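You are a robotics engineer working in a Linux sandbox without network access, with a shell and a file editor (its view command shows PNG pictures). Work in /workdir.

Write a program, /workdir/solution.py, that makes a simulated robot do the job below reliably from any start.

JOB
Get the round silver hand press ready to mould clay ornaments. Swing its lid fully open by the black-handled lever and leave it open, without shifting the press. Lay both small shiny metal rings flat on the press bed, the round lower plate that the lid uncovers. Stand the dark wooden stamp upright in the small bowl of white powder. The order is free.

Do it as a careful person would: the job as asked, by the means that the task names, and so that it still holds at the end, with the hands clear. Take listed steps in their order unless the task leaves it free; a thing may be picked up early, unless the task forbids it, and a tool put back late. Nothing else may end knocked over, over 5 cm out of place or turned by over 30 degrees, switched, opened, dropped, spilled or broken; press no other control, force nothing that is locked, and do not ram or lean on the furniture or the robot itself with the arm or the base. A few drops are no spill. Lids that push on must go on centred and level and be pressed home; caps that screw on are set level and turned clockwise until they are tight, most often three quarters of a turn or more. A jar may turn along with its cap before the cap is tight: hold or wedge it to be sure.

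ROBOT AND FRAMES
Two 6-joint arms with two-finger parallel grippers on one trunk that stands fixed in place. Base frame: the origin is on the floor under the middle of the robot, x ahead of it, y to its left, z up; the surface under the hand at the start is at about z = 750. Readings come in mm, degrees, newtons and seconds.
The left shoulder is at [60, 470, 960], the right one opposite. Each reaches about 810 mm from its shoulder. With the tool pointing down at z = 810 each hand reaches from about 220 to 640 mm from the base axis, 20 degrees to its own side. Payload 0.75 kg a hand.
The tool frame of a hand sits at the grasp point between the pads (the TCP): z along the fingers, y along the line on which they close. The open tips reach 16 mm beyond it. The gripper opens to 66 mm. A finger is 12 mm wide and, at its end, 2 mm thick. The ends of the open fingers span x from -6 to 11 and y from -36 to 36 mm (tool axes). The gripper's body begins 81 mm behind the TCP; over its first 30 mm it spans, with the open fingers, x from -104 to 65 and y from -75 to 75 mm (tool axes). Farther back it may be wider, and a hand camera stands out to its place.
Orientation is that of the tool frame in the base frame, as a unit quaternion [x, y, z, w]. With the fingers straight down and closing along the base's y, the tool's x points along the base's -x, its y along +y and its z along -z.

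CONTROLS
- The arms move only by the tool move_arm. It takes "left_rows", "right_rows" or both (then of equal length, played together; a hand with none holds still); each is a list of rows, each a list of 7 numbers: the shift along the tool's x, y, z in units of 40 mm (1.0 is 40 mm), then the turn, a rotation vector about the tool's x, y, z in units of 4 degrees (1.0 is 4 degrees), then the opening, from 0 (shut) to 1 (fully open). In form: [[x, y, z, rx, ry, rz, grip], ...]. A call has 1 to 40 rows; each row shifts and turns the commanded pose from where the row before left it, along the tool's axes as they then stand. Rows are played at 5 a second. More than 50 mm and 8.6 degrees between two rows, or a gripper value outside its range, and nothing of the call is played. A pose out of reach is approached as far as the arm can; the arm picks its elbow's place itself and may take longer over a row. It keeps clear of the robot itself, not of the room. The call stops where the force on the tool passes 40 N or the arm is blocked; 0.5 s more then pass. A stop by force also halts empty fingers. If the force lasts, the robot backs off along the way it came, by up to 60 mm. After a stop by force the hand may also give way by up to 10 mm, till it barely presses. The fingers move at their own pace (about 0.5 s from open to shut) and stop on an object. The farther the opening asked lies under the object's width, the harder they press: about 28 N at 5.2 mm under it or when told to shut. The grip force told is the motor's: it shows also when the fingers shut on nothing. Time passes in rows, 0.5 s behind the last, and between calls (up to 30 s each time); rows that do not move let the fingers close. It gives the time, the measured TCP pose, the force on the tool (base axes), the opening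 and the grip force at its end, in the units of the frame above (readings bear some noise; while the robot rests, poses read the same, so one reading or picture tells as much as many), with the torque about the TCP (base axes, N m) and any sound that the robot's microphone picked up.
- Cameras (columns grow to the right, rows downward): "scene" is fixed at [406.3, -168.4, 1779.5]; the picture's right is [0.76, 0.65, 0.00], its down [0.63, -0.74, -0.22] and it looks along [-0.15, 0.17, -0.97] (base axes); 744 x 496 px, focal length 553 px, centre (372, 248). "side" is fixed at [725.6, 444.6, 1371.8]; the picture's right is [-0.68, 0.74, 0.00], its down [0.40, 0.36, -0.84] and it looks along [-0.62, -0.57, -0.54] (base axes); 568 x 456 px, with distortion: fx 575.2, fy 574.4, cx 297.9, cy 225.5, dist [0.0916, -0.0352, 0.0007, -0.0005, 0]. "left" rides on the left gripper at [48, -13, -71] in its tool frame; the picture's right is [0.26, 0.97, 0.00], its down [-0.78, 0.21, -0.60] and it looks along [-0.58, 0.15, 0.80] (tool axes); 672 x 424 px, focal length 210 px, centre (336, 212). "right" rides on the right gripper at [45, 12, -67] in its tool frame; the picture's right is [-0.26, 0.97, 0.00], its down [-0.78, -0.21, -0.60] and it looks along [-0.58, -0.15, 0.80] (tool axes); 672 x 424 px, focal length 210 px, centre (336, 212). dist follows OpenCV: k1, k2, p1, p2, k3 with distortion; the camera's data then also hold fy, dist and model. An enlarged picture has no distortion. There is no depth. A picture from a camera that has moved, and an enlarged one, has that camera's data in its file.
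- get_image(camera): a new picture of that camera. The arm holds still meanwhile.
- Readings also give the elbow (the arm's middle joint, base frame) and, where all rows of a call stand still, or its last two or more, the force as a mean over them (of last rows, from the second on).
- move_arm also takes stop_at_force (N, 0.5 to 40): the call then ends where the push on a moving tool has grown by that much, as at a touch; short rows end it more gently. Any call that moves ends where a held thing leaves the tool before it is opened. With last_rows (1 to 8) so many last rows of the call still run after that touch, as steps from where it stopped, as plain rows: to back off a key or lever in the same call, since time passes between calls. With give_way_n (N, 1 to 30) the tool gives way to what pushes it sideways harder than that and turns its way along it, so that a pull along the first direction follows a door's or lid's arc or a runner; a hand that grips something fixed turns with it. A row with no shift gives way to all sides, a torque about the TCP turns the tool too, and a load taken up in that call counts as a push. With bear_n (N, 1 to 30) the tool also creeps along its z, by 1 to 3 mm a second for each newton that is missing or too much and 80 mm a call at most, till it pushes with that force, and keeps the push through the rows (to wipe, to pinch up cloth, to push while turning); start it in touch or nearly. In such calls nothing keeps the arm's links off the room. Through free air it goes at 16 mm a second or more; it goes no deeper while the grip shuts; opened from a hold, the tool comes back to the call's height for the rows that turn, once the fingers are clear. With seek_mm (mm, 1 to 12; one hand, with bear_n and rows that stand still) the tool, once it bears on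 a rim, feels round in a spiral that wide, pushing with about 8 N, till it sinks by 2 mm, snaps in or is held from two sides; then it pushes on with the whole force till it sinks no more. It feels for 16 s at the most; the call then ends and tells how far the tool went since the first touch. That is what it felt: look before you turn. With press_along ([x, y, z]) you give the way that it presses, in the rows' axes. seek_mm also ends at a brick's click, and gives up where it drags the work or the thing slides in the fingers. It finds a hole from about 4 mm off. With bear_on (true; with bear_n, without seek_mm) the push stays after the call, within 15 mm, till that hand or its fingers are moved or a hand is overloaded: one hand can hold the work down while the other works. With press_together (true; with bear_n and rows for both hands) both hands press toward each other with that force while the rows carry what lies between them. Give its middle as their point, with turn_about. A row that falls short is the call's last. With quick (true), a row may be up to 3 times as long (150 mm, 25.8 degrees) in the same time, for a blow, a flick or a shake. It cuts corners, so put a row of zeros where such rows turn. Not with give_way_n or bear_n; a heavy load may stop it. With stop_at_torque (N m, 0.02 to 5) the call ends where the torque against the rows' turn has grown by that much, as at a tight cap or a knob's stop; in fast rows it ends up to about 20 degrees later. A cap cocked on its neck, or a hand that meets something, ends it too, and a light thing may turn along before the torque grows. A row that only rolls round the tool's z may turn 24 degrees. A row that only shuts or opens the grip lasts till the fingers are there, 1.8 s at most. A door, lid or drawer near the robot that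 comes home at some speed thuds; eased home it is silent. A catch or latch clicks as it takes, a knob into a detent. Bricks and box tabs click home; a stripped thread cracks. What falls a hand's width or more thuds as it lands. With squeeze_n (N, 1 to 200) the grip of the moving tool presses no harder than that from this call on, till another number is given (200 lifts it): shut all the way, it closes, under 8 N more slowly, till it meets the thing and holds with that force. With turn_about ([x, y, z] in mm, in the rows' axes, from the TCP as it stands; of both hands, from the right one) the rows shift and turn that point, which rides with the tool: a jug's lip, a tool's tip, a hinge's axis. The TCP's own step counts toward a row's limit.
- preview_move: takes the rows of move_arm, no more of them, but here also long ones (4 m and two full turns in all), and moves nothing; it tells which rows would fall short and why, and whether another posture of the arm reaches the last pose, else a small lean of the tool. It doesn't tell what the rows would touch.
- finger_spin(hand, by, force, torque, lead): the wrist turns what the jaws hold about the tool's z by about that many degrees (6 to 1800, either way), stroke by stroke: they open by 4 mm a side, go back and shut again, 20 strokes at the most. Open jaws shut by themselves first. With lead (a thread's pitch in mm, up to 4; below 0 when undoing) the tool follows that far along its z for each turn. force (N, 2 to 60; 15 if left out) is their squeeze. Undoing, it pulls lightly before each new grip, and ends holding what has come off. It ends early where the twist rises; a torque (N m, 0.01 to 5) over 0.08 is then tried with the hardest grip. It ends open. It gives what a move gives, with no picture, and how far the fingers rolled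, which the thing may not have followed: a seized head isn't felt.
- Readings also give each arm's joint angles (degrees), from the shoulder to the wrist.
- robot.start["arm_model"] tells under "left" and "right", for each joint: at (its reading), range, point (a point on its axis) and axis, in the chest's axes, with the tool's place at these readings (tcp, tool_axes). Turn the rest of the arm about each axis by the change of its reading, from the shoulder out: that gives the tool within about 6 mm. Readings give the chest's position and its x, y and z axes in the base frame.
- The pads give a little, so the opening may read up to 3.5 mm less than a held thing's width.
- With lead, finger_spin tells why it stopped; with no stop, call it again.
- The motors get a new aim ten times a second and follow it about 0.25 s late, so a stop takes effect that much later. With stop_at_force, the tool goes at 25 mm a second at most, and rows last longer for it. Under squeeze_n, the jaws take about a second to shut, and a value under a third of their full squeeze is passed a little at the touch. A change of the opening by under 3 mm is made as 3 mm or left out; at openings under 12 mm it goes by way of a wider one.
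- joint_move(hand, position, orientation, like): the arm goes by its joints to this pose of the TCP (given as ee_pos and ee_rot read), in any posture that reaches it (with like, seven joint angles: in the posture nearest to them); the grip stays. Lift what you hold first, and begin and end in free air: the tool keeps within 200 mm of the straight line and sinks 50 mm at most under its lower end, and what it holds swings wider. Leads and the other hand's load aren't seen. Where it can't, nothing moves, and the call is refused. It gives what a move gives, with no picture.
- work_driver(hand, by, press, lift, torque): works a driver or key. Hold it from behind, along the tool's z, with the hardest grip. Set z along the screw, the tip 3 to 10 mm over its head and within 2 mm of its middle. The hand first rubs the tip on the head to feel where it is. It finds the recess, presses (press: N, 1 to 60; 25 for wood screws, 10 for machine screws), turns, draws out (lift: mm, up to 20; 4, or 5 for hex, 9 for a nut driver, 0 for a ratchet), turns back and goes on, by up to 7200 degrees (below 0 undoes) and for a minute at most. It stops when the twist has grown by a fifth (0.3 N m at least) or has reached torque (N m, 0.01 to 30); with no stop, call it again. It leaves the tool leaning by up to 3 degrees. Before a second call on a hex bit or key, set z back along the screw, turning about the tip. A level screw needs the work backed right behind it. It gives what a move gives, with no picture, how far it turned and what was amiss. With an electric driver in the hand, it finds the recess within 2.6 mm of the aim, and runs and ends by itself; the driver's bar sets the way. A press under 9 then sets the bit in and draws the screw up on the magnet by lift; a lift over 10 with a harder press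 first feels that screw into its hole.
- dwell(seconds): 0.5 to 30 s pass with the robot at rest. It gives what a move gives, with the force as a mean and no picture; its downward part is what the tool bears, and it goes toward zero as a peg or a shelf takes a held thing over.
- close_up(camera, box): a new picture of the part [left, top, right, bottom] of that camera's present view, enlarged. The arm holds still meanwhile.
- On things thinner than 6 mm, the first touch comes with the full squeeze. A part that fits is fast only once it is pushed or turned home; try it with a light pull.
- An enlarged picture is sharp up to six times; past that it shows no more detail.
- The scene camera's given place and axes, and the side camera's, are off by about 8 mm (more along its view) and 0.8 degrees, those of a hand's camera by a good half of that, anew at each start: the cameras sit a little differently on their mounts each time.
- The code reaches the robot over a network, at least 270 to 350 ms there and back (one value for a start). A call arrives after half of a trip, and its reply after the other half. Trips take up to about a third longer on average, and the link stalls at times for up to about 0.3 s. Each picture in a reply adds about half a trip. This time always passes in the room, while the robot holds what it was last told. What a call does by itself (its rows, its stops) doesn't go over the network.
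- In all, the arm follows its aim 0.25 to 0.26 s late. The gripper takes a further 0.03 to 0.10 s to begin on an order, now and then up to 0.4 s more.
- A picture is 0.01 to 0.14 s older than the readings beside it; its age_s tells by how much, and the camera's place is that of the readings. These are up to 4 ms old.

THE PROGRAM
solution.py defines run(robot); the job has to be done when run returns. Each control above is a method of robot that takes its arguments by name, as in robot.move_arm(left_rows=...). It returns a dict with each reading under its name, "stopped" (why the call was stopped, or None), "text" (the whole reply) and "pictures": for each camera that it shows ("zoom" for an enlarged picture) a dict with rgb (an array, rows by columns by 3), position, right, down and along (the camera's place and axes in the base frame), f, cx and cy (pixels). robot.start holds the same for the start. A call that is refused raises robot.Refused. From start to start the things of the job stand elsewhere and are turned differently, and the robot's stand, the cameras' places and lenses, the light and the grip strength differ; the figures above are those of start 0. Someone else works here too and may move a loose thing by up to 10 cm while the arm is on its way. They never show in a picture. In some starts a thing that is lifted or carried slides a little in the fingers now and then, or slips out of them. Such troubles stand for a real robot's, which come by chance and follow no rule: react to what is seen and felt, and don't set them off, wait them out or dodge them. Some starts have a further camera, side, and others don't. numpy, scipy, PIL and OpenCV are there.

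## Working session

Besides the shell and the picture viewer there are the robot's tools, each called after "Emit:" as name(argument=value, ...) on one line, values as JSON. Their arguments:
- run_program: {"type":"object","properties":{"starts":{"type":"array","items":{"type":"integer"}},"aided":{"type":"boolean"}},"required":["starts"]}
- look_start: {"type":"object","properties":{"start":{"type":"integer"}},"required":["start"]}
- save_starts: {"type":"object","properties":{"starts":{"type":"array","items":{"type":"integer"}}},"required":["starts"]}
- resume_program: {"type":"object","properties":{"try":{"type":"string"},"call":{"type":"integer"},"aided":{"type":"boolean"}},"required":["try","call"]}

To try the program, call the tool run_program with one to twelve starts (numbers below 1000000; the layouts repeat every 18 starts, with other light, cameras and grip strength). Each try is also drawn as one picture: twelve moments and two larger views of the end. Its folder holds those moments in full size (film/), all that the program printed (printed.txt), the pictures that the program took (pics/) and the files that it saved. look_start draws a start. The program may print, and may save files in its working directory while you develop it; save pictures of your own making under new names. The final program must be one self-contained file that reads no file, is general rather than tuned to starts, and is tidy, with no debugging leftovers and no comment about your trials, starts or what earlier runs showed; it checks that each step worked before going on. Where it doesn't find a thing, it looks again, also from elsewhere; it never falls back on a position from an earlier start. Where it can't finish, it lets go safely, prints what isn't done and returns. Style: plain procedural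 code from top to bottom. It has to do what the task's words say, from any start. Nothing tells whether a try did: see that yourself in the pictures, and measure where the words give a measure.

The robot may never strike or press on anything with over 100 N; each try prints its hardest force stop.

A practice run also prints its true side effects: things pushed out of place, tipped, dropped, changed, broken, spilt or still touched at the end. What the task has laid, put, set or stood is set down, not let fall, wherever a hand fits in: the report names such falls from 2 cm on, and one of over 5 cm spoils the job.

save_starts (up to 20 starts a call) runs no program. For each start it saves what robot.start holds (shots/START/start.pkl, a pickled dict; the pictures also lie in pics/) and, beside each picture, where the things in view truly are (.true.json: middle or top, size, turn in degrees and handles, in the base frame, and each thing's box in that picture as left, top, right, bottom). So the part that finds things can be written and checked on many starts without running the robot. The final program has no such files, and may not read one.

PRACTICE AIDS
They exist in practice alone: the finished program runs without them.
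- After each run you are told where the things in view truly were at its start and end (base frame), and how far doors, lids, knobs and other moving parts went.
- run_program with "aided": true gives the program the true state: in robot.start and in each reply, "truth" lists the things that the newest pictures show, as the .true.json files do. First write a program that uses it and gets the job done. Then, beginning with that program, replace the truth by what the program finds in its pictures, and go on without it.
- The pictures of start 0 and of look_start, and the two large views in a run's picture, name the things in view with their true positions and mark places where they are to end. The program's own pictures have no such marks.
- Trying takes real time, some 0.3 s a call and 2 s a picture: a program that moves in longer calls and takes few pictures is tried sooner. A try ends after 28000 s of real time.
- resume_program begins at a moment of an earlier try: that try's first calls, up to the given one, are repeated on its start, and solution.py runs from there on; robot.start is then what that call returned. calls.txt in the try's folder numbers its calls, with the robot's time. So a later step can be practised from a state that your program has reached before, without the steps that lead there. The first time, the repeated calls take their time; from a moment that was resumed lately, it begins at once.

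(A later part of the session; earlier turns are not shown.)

View /workdir/dev/out.png

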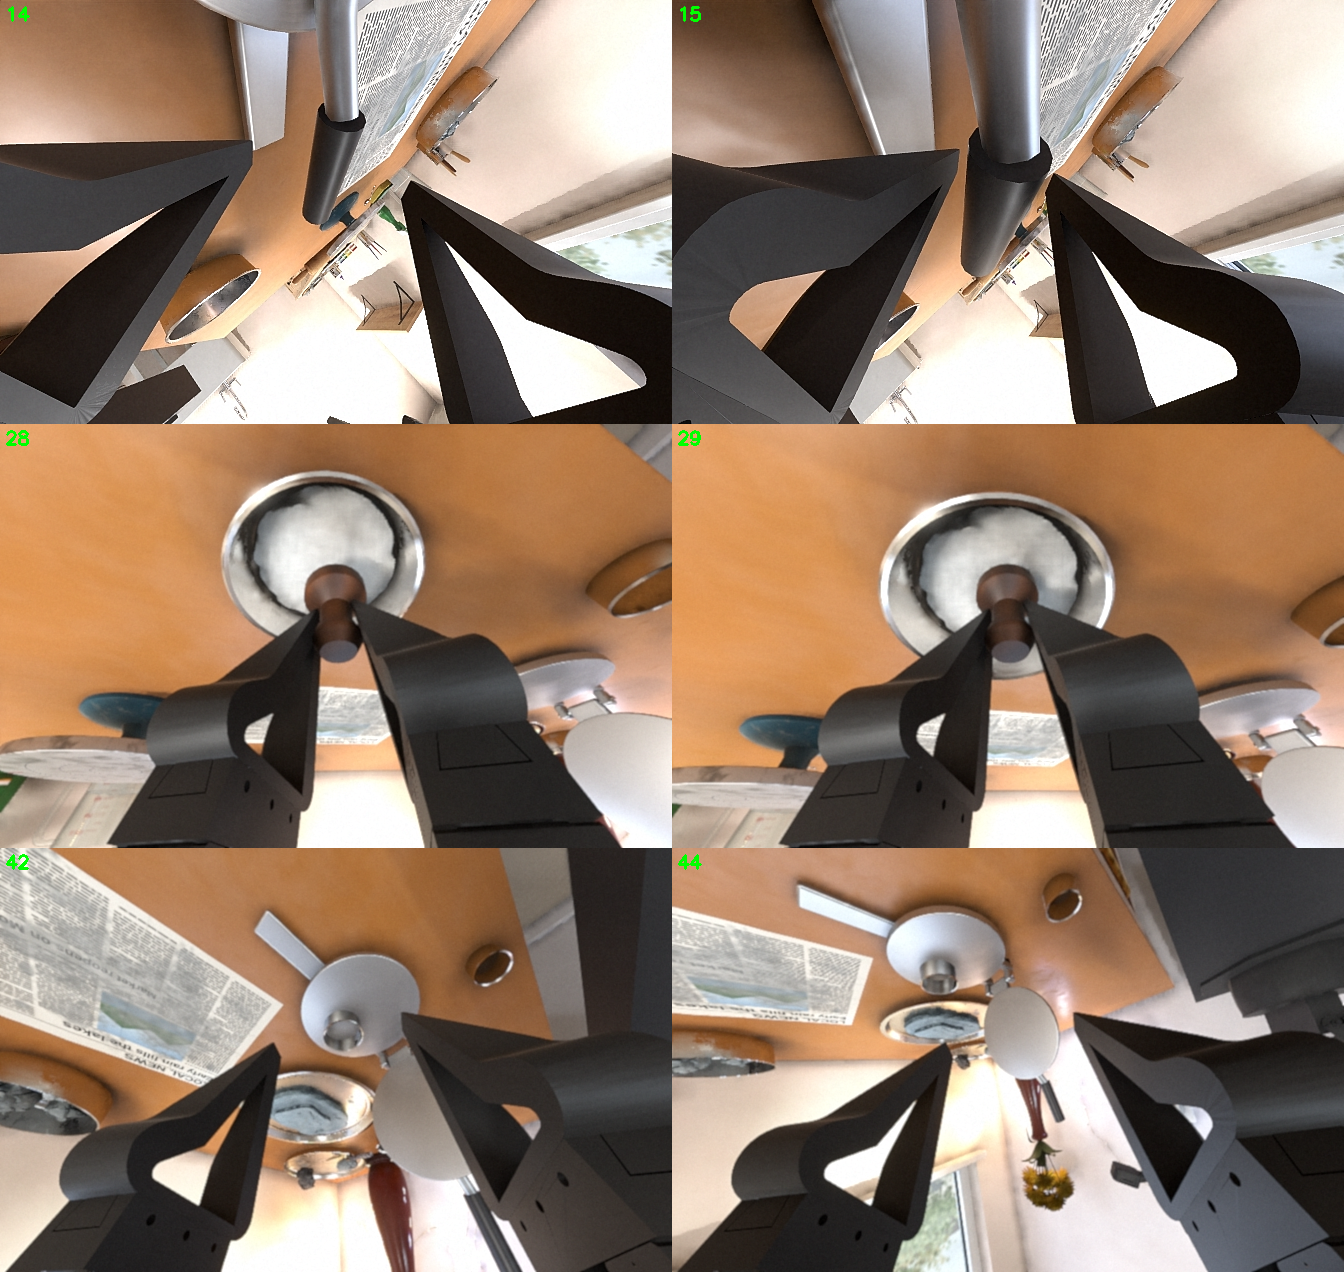

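```bash
cd /workdir && ls dev runs && sed -n 1,470p dev/main.py
```

```text
dev:
ALL.pkl
V.pkl
armfit.py
base.py
cal.py
cal2.py
cal3.py
crops.py
det1.py
dry.py
exp8.py
fingerfit.py
fingerfit2.py
fric.py
fric2.py
hook.py
k2.py
kin.py
lib1.py
lib2.py
lid2.py
lid3.py
lidreach.py
m1.png
m2.png
main.py
main_v1.py
montage.py
ortho.py
out.png
ov.py
pnp.py
pnp2.py
shape.py
shape2.py
show.py
tab.py
z0.pkl
z10.pkl
z17.pkl
z3.pkl
z5.pkl
z8.pkl

runs:
002_start0
003_start2
003_start3
004_start0
005_start0
005_start1
005_start12
006_start0
006_start10
006_start17
006_start3
006_start5
006_start8
007_start0
007_start10
007_start3
008_start0
008_start10
008_start3
008_start5
009_start0
009_start10
009_start3
"""Get the hand press ready: lid open, stamp in the powder, both rings on the bed.

Each arm first calibrates its joint offsets and camera mount from its own pictures. Then the table is surveyed,
the next open step is done, and the table is surveyed again, until the pictures show the whole job done. Things
are found by scoring simple shape models in the hand cameras' pictures. Lengths are in mm, angles in degrees.
The pose of a thing is [x, y, z, rotation vector], taken at the middle of its foot (the lid: of its hinge).
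"""
import itertools

import cv2
import numpy as np
from scipy import ndimage as ndi
from scipy.spatial.distance import cdist
from scipy.spatial.transform import Rotation as Rot

X, Y, Z = np.eye(3)
TABLE, BED, POWDER = 750.0, 771.0, 760.0
AREA = ((170, -540), (580, 300))
HINGE = np.array([0.0, 95.0, 34.0])
HANDLE = np.array([0.0, -218.0, 26.5])
LID_STOP = 105.0
SLAB = np.array([[x, y, z] for x, z in ((175, 790), (175, 820), (145, 820)) for y in range(-620, 620, 10)], float)
JOINTS = [0, 1, 3, 4, 5, 6]
FRICTION = np.array([0.17, 0.55, 0.45, 0.25, 0.3, 0.2])
OPEN = 66.0
FAST, SLOW, CREEP = 40.0, 14.0, 7.0
AMPLE = 10.0
RED, WHITE, BLACK = 3, 4, 5

# Hand poses as x, y, z, heading, tilt.
PARK = {"left": (290, 380, 1060, -30, 0), "right": (330, -500, 1060, 0, 0)}
LEFT_TOUR = [(270, 200, 950, 0, 0), (400, 260, 930, -95, 10), (380, 60, 950, -60, 10), (380, 150, 930, 45, 15),
             (255, 30, 950, -10, 5), (310, 20, 910, -25, 28)]
SURVEY = [(270, -330, 950, 0, 0), (400, -280, 930, 95, 10), (260, -150, 950, 0, 0), (380, -60, 950, 60, 10),
          (255, 30, 940, 20, 10)]
SECOND_LOOK = [(290, -80, 880, 35, 10), (380, -150, 930, -45, 15), (300, -260, 900, -10, 28)]

# Of each loose thing: height and width of the place to grip, radius of the foot, lean when it lies on its side.
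LOOSE = {"stamp": (36.0, 22.8, 17.0, 101.0), "large ring": (14.0, 56.0, 28.0, 90.0), "small ring": (14.0, 42.0, 21.0, 90.0)}
# The score from which a thing counts as seen.
SURE = {"press": 0.4, "bowl": 0.5, "stamp": 0.36, "large ring": 0.58, "small ring": 0.58}


class Trouble(Exception):
    """A step went wrong in a way that calls for a new look."""


# ---------------------------------------------------------------- geometry

def rot(v):
    return cv2.Rodrigues(np.radians(np.asarray(v, float)))[0]


def turn_of(R):
    return Rot.from_matrix(R).as_rotvec(degrees=True)


def length(v):
    return np.linalg.norm(v, axis=-1)


def unit(v):
    return v / np.maximum(length(v), 1e-9)[..., None]


def frame(heading, tilt):
    """Tool axes with the fingers down, leaning by tilt toward the heading."""
    return rot(heading * Z) @ rot(-tilt * Y) @ np.diag([-1.0, 1.0, -1.0])


def placed(points, pose):
    return pose[:3] + points @ rot(pose[3:]).T


def lid_pose(press, angle):
    return np.r_[placed(HINGE, press), turn_of(rot(press[3:]) @ rot(-angle * X))]


def circle(radius, height, n=32, y=0.0):
    """Points on a level circle, each with its tangent."""
    a = np.linspace(0, 2 * np.pi, n, endpoint=False)
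    e = np.stack([np.cos(a), np.sin(a), 0 * a], 1)
    return np.stack([radius * e + [0, y, height], np.cross(Z, e)], 1)


def stretch(a, b, n):
    """Points on a straight edge, each with its tangent."""
    return np.stack([np.linspace(a, b, n), np.tile(unit(np.subtract(b, a)), (n, 1))], 1)


def shape(edges, bulk=(), colour=None, skin=()):
    """Edges to be seen, points that the hand must miss, and points that show the thing's colour."""
    edges = np.vstack(edges)
    return {"edges": edges.astype(np.float32), "bulk": np.vstack([edges, *bulk])[:, 0], "colour": colour,
            "skin": np.array(skin, np.float32)}


SHAPES = {
    "small ring": shape([circle(20, 25)], [circle(21, 0, 16), circle(21, 12, 16)]),
    "large ring": shape([circle(27, 25)], [circle(28, 0, 16), circle(28, 12, 16)]),
    "stamp": shape([circle(17, 1.5, 14), circle(17, 9.5, 14), circle(11.4, 39.5, 14), circle(7.7, 47, 8)],
                   [circle(9, 20, 6), circle(9, 30, 6)], RED,
                   np.vstack([circle(r, z, 7)[:, 0] for r, z in ((15, 3), (15, 9), (6, 23), (10, 39))])),
    "bowl": shape([circle(52.5, 37)], [circle(50, 20)], WHITE, np.vstack([circle(r, 14, 8)[:, 0] for r in (22, 29)])),
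    "disc": shape([circle(81.4, 34, 40)]),
    "press": shape([circle(81.4, 20, 48), *[stretch([x, -92, 15], [x, -155, 15], 8) for x in (-14, 14)]]),
    "lid": shape([circle(81.4, 0, 48, -95)],
                 [circle(55, 2, 24, -95), circle(25, 6, 12, -95), circle(26, 10, 12), stretch([0, 0, 25], [0, -280, 32], 28)],
                 BLACK, [[9 * np.cos(a), y, 27 + 9 * np.sin(a)] for y in (-208, -230, -251, -272) for a in np.arange(8) * np.pi / 4]),
}


def clutter(things, *without):
    """Points on the robot's base slab and on the things."""
    return np.vstack([SLAB] + [placed(SHAPES[name]["bulk"], pose) for name, pose in things.items() if name not in without])


def floor_at(things, spots):
    """Height of what a thing would stand on at these spots."""
    height = np.full(spots.shape[:-1], TABLE)
    for name, radius, level in (("press", 81, BED), ("bowl", 40, POWDER)):
        if name in things:
            height[length(spots[..., :2] - things[name][:2]) < radius] = level
    return height


# ---------------------------------------------------------------- arms

def forward(arm, q):
    """Tool position, tool axes and Jacobian at joint angles q."""
    M, t, axes, points = np.eye(3), np.zeros(3), [], []
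    for axis, point, angle in zip(arm["axis"], arm["point"], q - arm["at"]):
        axes.append(M @ axis)
        points.append(M @ point + t)
        R = rot(axis * angle)
        M, t = M @ R, t + M @ (point - R @ point)
    p = M @ arm["tcp"] + t
    return p, M @ arm["axes"], np.hstack([np.radians(np.cross(axes, p - np.array(points))), axes]).T


def inverse(arm, p, R, q):
    q = np.array(q, float)
    for _ in range(30):
        p0, R0, J = forward(arm, q)
        e = np.r_[p - p0, turn_of(R @ R0.T)]
        if abs(e).max() < 0.01:
            return q
        d = np.linalg.solve(J.T @ J + 1e-4 * np.eye(6), J.T @ e)
        q += d / max(1, abs(d).max() / 20)
    return None


def solve(arm, poses, q):
    """Joint readings at which the tool truly takes these poses, or None if one is out of reach."""
    path, offset = [], arm["fix"][:6]
    for p, R in poses:
        q = inverse(arm, p, R, q + offset)
        if q is None:
            return None
        q = q - offset
        path.append(q)


def clearance(poses, opening, points):
    """Least distance between the gripper, at these poses, and these points."""
    g = opening / 2
    boxes = [([-25, -75, -111], [25, 75, -81]), ([-104, -30, -125], [0, 30, -81]), ([25, -35, -111], [65, 35, -68]),
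             ([-40, -40, -230], [40, 40, -111])]
    for x0, x1, thick, z0, z1 in ((-7, 9, 5, 8, 17), (-11, 11, 10, -3, 8), (-15, 13, 15, -14, -3), (-22, 17, 23, -30, -14),
                                  (-30, 24, 36, -81, -30)):
        boxes += [([x0, g, z0], [x1, g + thick, z1]), ([x0, -g - thick, z0], [x1, -g, z1])]
    low, high = np.swapaxes(boxes, 0, 1)
    local = np.vstack([(points - p) @ R for p, R in poses])
    local = local[length(local + 90 * Z) < 190, None]
    return length(local - np.clip(local, low, high)).min(initial=99)


def comfort(arm, poses):
    """How far these poses keep the arm from its joint limits, a straight elbow or wrist, and its own base."""
    path = solve(arm, poses, np.array([50.0, 30, 80, 0, 50, 0]))
    if path is None:
        return -99.0
    low, high = arm["range"].T
    return min(2 * (np.minimum(path - low, high - path).min() - 3), (path[:, 2].min() - 35) / 2, (path[:, 4].min() - 4) / 1.5,
               clearance([forward(arm, q)[:2] for q in path], OPEN, SLAB))


def first_good(options, merit, enough=AMPLE):
    """Merit and option: the first one that is good enough, else the best."""
    best = (-np.inf, None)
    for option in options:
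        best = max(best, (merit(option), option), key=lambda pair: pair[0])
        if best[0] >= enough:
            break
    return best


def take_readings(arm, reply):
    hand = arm["hand"]
    q = np.array(reply[hand + "_joint angles"])[JOINTS]
    exact = inverse(arm, np.array(reply[hand + "_ee_pos"]), Rot.from_quat(reply[hand + "_ee_rot"]).as_matrix(), q)
    arm["q"], arm["opening"] = q if exact is None else exact, reply[hand + "_opening"]


def make_arm(start, hand):
    model, picture = start["arm_model"][hand], start["pictures"][hand]
    origin, C = np.array(start["chest position"]), np.array(start["chest axes"]).T
    p, R = np.array(start[hand + "_ee_pos"]), Rot.from_quat(start[hand + "_ee_rot"]).as_matrix()
    look_axes = R.T @ np.array([picture["right"], picture["down"], picture["along"]]).T
    arm = {"hand": hand, "axis": unit(np.array(model["axis"])[JOINTS] @ C.T),
           "point": np.array(model["point"])[JOINTS] @ C.T + origin, "at": np.array(model["at"])[JOINTS],
           "range": np.array(model["range"])[JOINTS], "tcp": C @ model["tcp"] + origin,
           "axes": Rot.from_matrix(C @ np.array(model["tool_axes"]).T).as_matrix(),
           "lens": R.T @ (picture["position"] - p), "look": Rot.from_matrix(look_axes).as_matrix(),
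           "fix": np.zeros(12), "way": np.zeros(6), "bias": np.zeros(6), "grip": OPEN}
    take_readings(arm, start)
    arm["aim"] = arm["q"]
    return arm


def tool(arm):
    """Where the tool truly is."""
    return forward(arm, arm["q"] + arm["fix"][:6])[:2]


def lag(arm, q):
    """How far each joint trails its aim in its present direction; the shoulder trails most when it lifts."""
    friction = FRICTION.copy()
    if arm["way"][1] < 0:
        friction[1] = max(friction[1], 0.27 * abs(forward(arm, q)[2][2, 1]) - 0.7)
    return friction * arm["way"]


def follow(robot, arm, poses, learn=0.6):
    """Take the tool through these poses, one a row, aiming ahead by the joints' lag."""
    path, (low, high) = solve(arm, poses, arm["q"]), arm["range"].T
    if path is None or (path < low + 2).any() or (path > high - 2).any():
        raise Trouble("the %s arm cannot reach that far" % arm["hand"])
    rows, passed, aim = [], arm["q"].copy(), arm["aim"]
    for q in path:
        moving = abs(q - passed) > 0.1
        arm["way"][moving], passed[moving] = np.sign(q - passed)[moving], q[moving]
        p0, R0, _ = forward(arm, aim)
        aim = np.clip(q + lag(arm, q) + arm["bias"], low + 2, high - 2.2)
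        p1, R1, _ = forward(arm, aim)
        n = int(max(length(p1 - p0) / 49, length(turn_of(R0.T @ R1)) / 8.5)) + 1
        turn = turn_of(R0.T @ R1) / n
        rows += [[*((R0 @ rot(k * turn)).T @ (p1 - p0) / n / 40), *(turn / 4), arm["grip"] / OPEN] for k in range(n)]
    order = {arm["hand"] + "_rows": np.array(rows).tolist()}
    verdict = robot.preview_move(**order)["text"]
    if "fall short" in verdict:
        raise Trouble(verdict)
    reply = robot.move_arm(**order)
    take_readings(arm, reply)
    if reply["stopped"]:
        arm["aim"], arm["way"], arm["bias"] = arm["q"], np.zeros(6), np.zeros(6)
        raise Trouble(reply["stopped"])
    arm["aim"], arm["bias"] = aim, np.clip(arm["bias"] + learn * np.clip(path[-1] - arm["q"], -1, 1), -1.5, 1.5)


def eased(n):
    """Shares of a way from rest to rest, in rows no longer than 1 / n of it where one call allows that."""
    n = int(np.clip(np.ceil(n * np.pi / 2), 2, 34))
    return (1 - np.cos(np.pi * np.arange(1, n + 1) / n)) / 2


def line(arm, p, R, pace, bulge=(0, 0, 0)):
    """Poses from the tool's present one to this one, at up to pace mm a row."""
    p0, R0 = tool(arm)
    turn = turn_of(R0.T @ R)
    steps = eased(max((length(p - p0) + 2 * length(bulge)) / pace, length(turn) / min(7.5, pace / 3)))
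    return [(p0 + t * (p - p0) + np.sin(np.pi * t) * np.array(bulge), R0 @ rot(t * turn)) for t in steps]


def move(robot, arm, p, R, pace, within=np.inf):
    """Go straight to a pose and trim until the tool is within that distance; returns what is left."""
    for _ in range(4):
        follow(robot, arm, line(arm, p, R, pace))
        miss, pace = length(tool(arm)[0] - p), CREEP
        if miss < within or miss > 12:
            break
    return miss


def travel(robot, arm, things, p, R, load=None):
    """Go to a pose, or over it, around and over the things. A load (name, pose in the tool) is kept low."""
    margin, pace = (12, SLOW) if load else (25, FAST)
    points = clutter(things, load and load[0])

    def room(p, R):
        gap = clearance([(p, R)], arm["opening"], points)
        if load:
            body = p + placed(SHAPES[load[0]]["bulk"], load[1]) @ R.T
            gap = min(gap, cdist(body, points).min(), (body[:, 2] - floor_at(things, body)).min())
        return min(gap, margin)

    def lifted(bulge):
        poses = [tool(arm)] + line(arm, p, R, pace, bulge)
        spots = np.array([pose[0] for pose in poses])
        lifts = [first_good(range(0, 90, 4), lambda h: room(spot + h * Z, axes) - h / 50 * (room(spot + h * Z, axes) < margin),
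                            margin)[1] for spot, axes in poses]
        lifts = (np.array(lifts) - 0.7 * cdist(spots, spots)).max(1)
        return [(spot + h * Z, axes) for (spot, axes), h in zip(poses, lifts)]

    least = min(room(*tool(arm)), room(p, R), margin) - 1
    gap, way = first_good(map(lifted, ((0, 0, 0), (-50, -50, 0), (-100, 0, 0))),
                          lambda way: min(room(*pose) for pose in way), max(least, margin - 2) if load else least)
    if gap < min(least, 3):
        raise Trouble("the %s hand has no clear way" % arm["hand"])
    if length(way[0][0] - tool(arm)[0]) > 3:
        move(robot, arm, *way[0], CREEP if load else SLOW)
    follow(robot, arm, way[1:], 0.2)


def set_grip(robot, arm, opening, rows=3):
    arm["grip"] = min(opening, OPEN)
    still = [[0, 0, 0, 0, 0, 0, arm["grip"] / OPEN]] * rows
    take_readings(arm, robot.move_arm(**{arm["hand"] + "_rows": still}, squeeze_n=18))


def visit(robot, arm, things, station):
    """Bring the empty hand, open, to a station; tells whether it got there."""
    for attempt in range(4):
        try:
            p, R = tool(arm)
            if p[2] < 860 or attempt:
                move(robot, arm, np.r_[p[:2] - 10 * attempt * R[:2, 2], max(p[2] + 15, 870)], R, SLOW)
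            if arm["grip"] < OPEN:
                set_grip(robot, arm, OPEN)
            travel(robot, arm, things, np.array(station[:3], float), frame(*station[3:]))
            return True
        except (Trouble, robot.Refused) as trouble:
            print("On the way:", trouble)
    return False


# ---------------------------------------------------------------- cameras

def camera_pose(arm, q, fix):
    p, R, _ = forward(arm, q + fix[:6])
    return p + R @ (arm["lens"] + fix[6:9]), R @ rot(fix[9:]) @ arm["look"]


def make_view(arm, picture):
    p, R = camera_pose(arm, arm["q"], arm["fix"])
    return {"arm": arm, "q": arm["q"], "opening": arm["opening"], "p": p, "R": R, "f": picture["f"],
            "c": np.array([picture["cx"], picture["cy"]]) - 0.5, "rgb": picture["rgb"]}


def look(robot, arm):
    return make_view(arm, robot.get_image(camera=arm["hand"])["pictures"][arm["hand"]])


def tour(robot, arm, things, stations):
    return [look(robot, arm) for station in stations if visit(robot, arm, things, station)]


def project(view, points):
    d = (points - view["p"]) @ view["R"]
    return view["c"] + view["f"] * d[..., :2] / np.maximum(d[..., 2:], 1.0)


def search(score, mean, spread, first, rounds):
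    """Maximise score by sampling around the best tries so far."""
    rng, cov = np.random.default_rng(0), np.diag(np.square(spread)).astype(float)
    for k in range(rounds):
        tries = rng.multivariate_normal(mean, cov, 400 if k else first)
        values = score(tries)
        best = tries[np.argsort(-values)[:25]]
        mean, cov = best.mean(0), np.atleast_2d(np.cov(best.T)) * 1.6
    return best[0], values.max()


def fit_lens(arm, views):
    """Shift of a hand camera on its mount, from the outline of the open fingers."""
    bright = np.mean([np.minimum(v["rgb"].max(2), 130) for v in views], 0)
    view = dict(views[0], p=arm["lens"], R=arm["look"])
    outline = np.array([[13, 47.4, -13], [6.8, 34.6, 17], [6.8, 33.85, 17], [-3.15, 33.5, 16.3], [-19.4, 38, -29]])
    points, normals = [], []
    for side, (k, n) in itertools.product((-1, 1), ((0, 20), (2, 14), (3, 24))):
        a, b = outline[k:k + 2] * [1, side, 1]
        t = side * unit(project(view, a) - project(view, b))
        points += list(np.linspace(a, b, n + 4)[2:-2])
        normals += [[t[1], -t[0]]] * n

    def contrast(shifts):
        uv, across = project(view, points - shifts[:, None]), 1.3 * blur * np.array(normals)
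        outer, inner = [ndi.map_coordinates(image, (uv + d).T[::-1], order=1, mode="nearest") for d in (across, -across)]
        return (outer - inner).mean(0)

    shift = np.zeros(3)
    for blur, spread in ((2.0, [7, 6, 9]), (0.7, [1, 1, 1.5])):
        image = ndi.gaussian_filter(bright, blur)
        shift, _ = search(contrast, shift, spread, 3000, 9)
    return shift


def in_tool_axes(view):
    arm = view["arm"]
    return dict(view, p=arm["lens"] + arm["fix"][6:9], R=rot(arm["fix"][9:]) @ arm["look"])


def free_pixels(view):
    """The part of a hand camera's picture that the fingers leave free."""
    lens, mask = in_tool_axes(view), np.zeros(view["rgb"].shape[:2], np.uint8)
    finger = np.array([[7, 0.5, 17], [7, 2, 17], [-3.5, 0.3, 17], [-20, 4.5, -29], [-30, 6, -62], [-30, 8, -100],
                       [13, 15, -13], [16, 19, -22], [19, 30, -42], [26, 40, -52], [0, 45, -85]])
    for side in (-1, 1):
        corners = project(lens, (finger + view["opening"] / 2 * Y) * [1, side, 1])
        cv2.fillConvexPoly(mask, cv2.convexHull(corners.astype(np.int32)), 1)
    return cv2.dilate(mask, np.ones((5, 5), np.uint8)) == 0


def matched_rays(views):
    """Pairs of views that share a feature, and the feature's ray in each of the two."""
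    sift = cv2.SIFT_create(2500, contrastThreshold=0.01, enable_precise_upscale=True)
    earlier, pairs, rays = [], [], []
    for i, view in enumerate(views):
        free = ndi.binary_erosion(free_pixels(view), iterations=4).astype(np.uint8)
        spots, codes = sift.detectAndCompute(cv2.cvtColor(view["rgb"], cv2.COLOR_RGB2GRAY), free)
        if len(spots) < 2:
            continue
        ray = unit(np.c_[(np.array([s.pt for s in spots]) - view["c"]) / view["f"], np.ones(len(spots))])
        codes = np.sqrt(codes / codes.sum(1, keepdims=True))
        for j, ray_j, codes_j in earlier:
            gap = 1 - codes @ codes_j.T
            k, two = gap.argmin(1), np.partition(gap, 1, axis=1)
            sure = (gap.argmin(0)[k] == np.arange(len(k))) & (two[:, 0] < 0.7 * two[:, 1])
            pairs += [(i, j)] * sure.sum()
            rays.append(np.stack([ray[sure], ray_j[k[sure]]], 1))
        earlier.append((i, ray, codes))
    return np.array(pairs), np.vstack(rays)


def calibrate(arms, views):
    """Fit each arm's fix (6 joint offsets, camera shift, camera turn) so that matched rays meet.

    Returns the number of matches that agree, for the arm that has fewer.
    """
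    owner = np.array([int(v["arm"] is arms[1]) for v in views])
    prior, spread = np.zeros((2, 12)), np.tile([1, 1, 1, 4, 4, 4, 0.25, 0.25, 0.25, 0.4, 0.4, 0.4], 2)
    for k, arm in enumerate(arms):
        prior[k, 6:9] = arm["fix"][6:9] = fit_lens(arm, [v for v in views if v["arm"] is arm])
    pairs, rays = matched_rays(views)

    def misses(fix):
        """In pixels: how far two rays pass each other, and how far apart they hit the table."""
        poses = [camera_pose(v["arm"], v["q"], fix[k]) for v, k in zip(views, owner)]
        p = np.array([pose[0] for pose in poses])[pairs]
        d = np.einsum("nkij,nkj->nki", np.array([pose[1] for pose in poses])[pairs], rays)
        base = unit(p[:, 1] - p[:, 0])
        skew = (np.cross(d[:, 0], d[:, 1]) * base).sum(1) / np.sqrt(2.0001 - np.square(d @ base[..., None]).sum((1, 2)))
        depth = (TABLE - p[..., 2]) / np.minimum(d[..., 2], -0.05)
        hits, mid = p + depth[..., None] * d, d.mean(1)
        apart = (hits[:, 0] - hits[:, 1]) / length(depth)[:, None]
        apart -= mid * (apart * mid).sum(1, keepdims=True)
        return views[0]["f"] * np.c_[skew, apart * (d[..., 2] < -0.3).all(1)[:, None]]

    fix = prior.copy()
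    for scale in np.r_[np.geomspace(15, 0.7, 14), [0.7] * 6]:
        e = misses(fix)
        J = np.stack([(misses(fix + 0.01 * step.reshape(2, 12)) - e).ravel() / 0.01 for step in np.eye(24)], 1)
        size = np.c_[e[:, 0], np.tile(length(e[:, 1:])[:, None], 3)]
        w = ((scale + size ** 2 / scale) ** -2 * ([1] + [scale < 3] * 3)).ravel()
        H = J.T @ (J * w[:, None]) + np.diag(spread ** -2.0)
        fix -= np.linalg.solve(H, J.T @ (w * e.ravel()) + (fix - prior).ravel() / spread ** 2).reshape(2, 12)
    for arm, row in zip(arms, fix):
        arm["fix"] = row
    for view in views:
```

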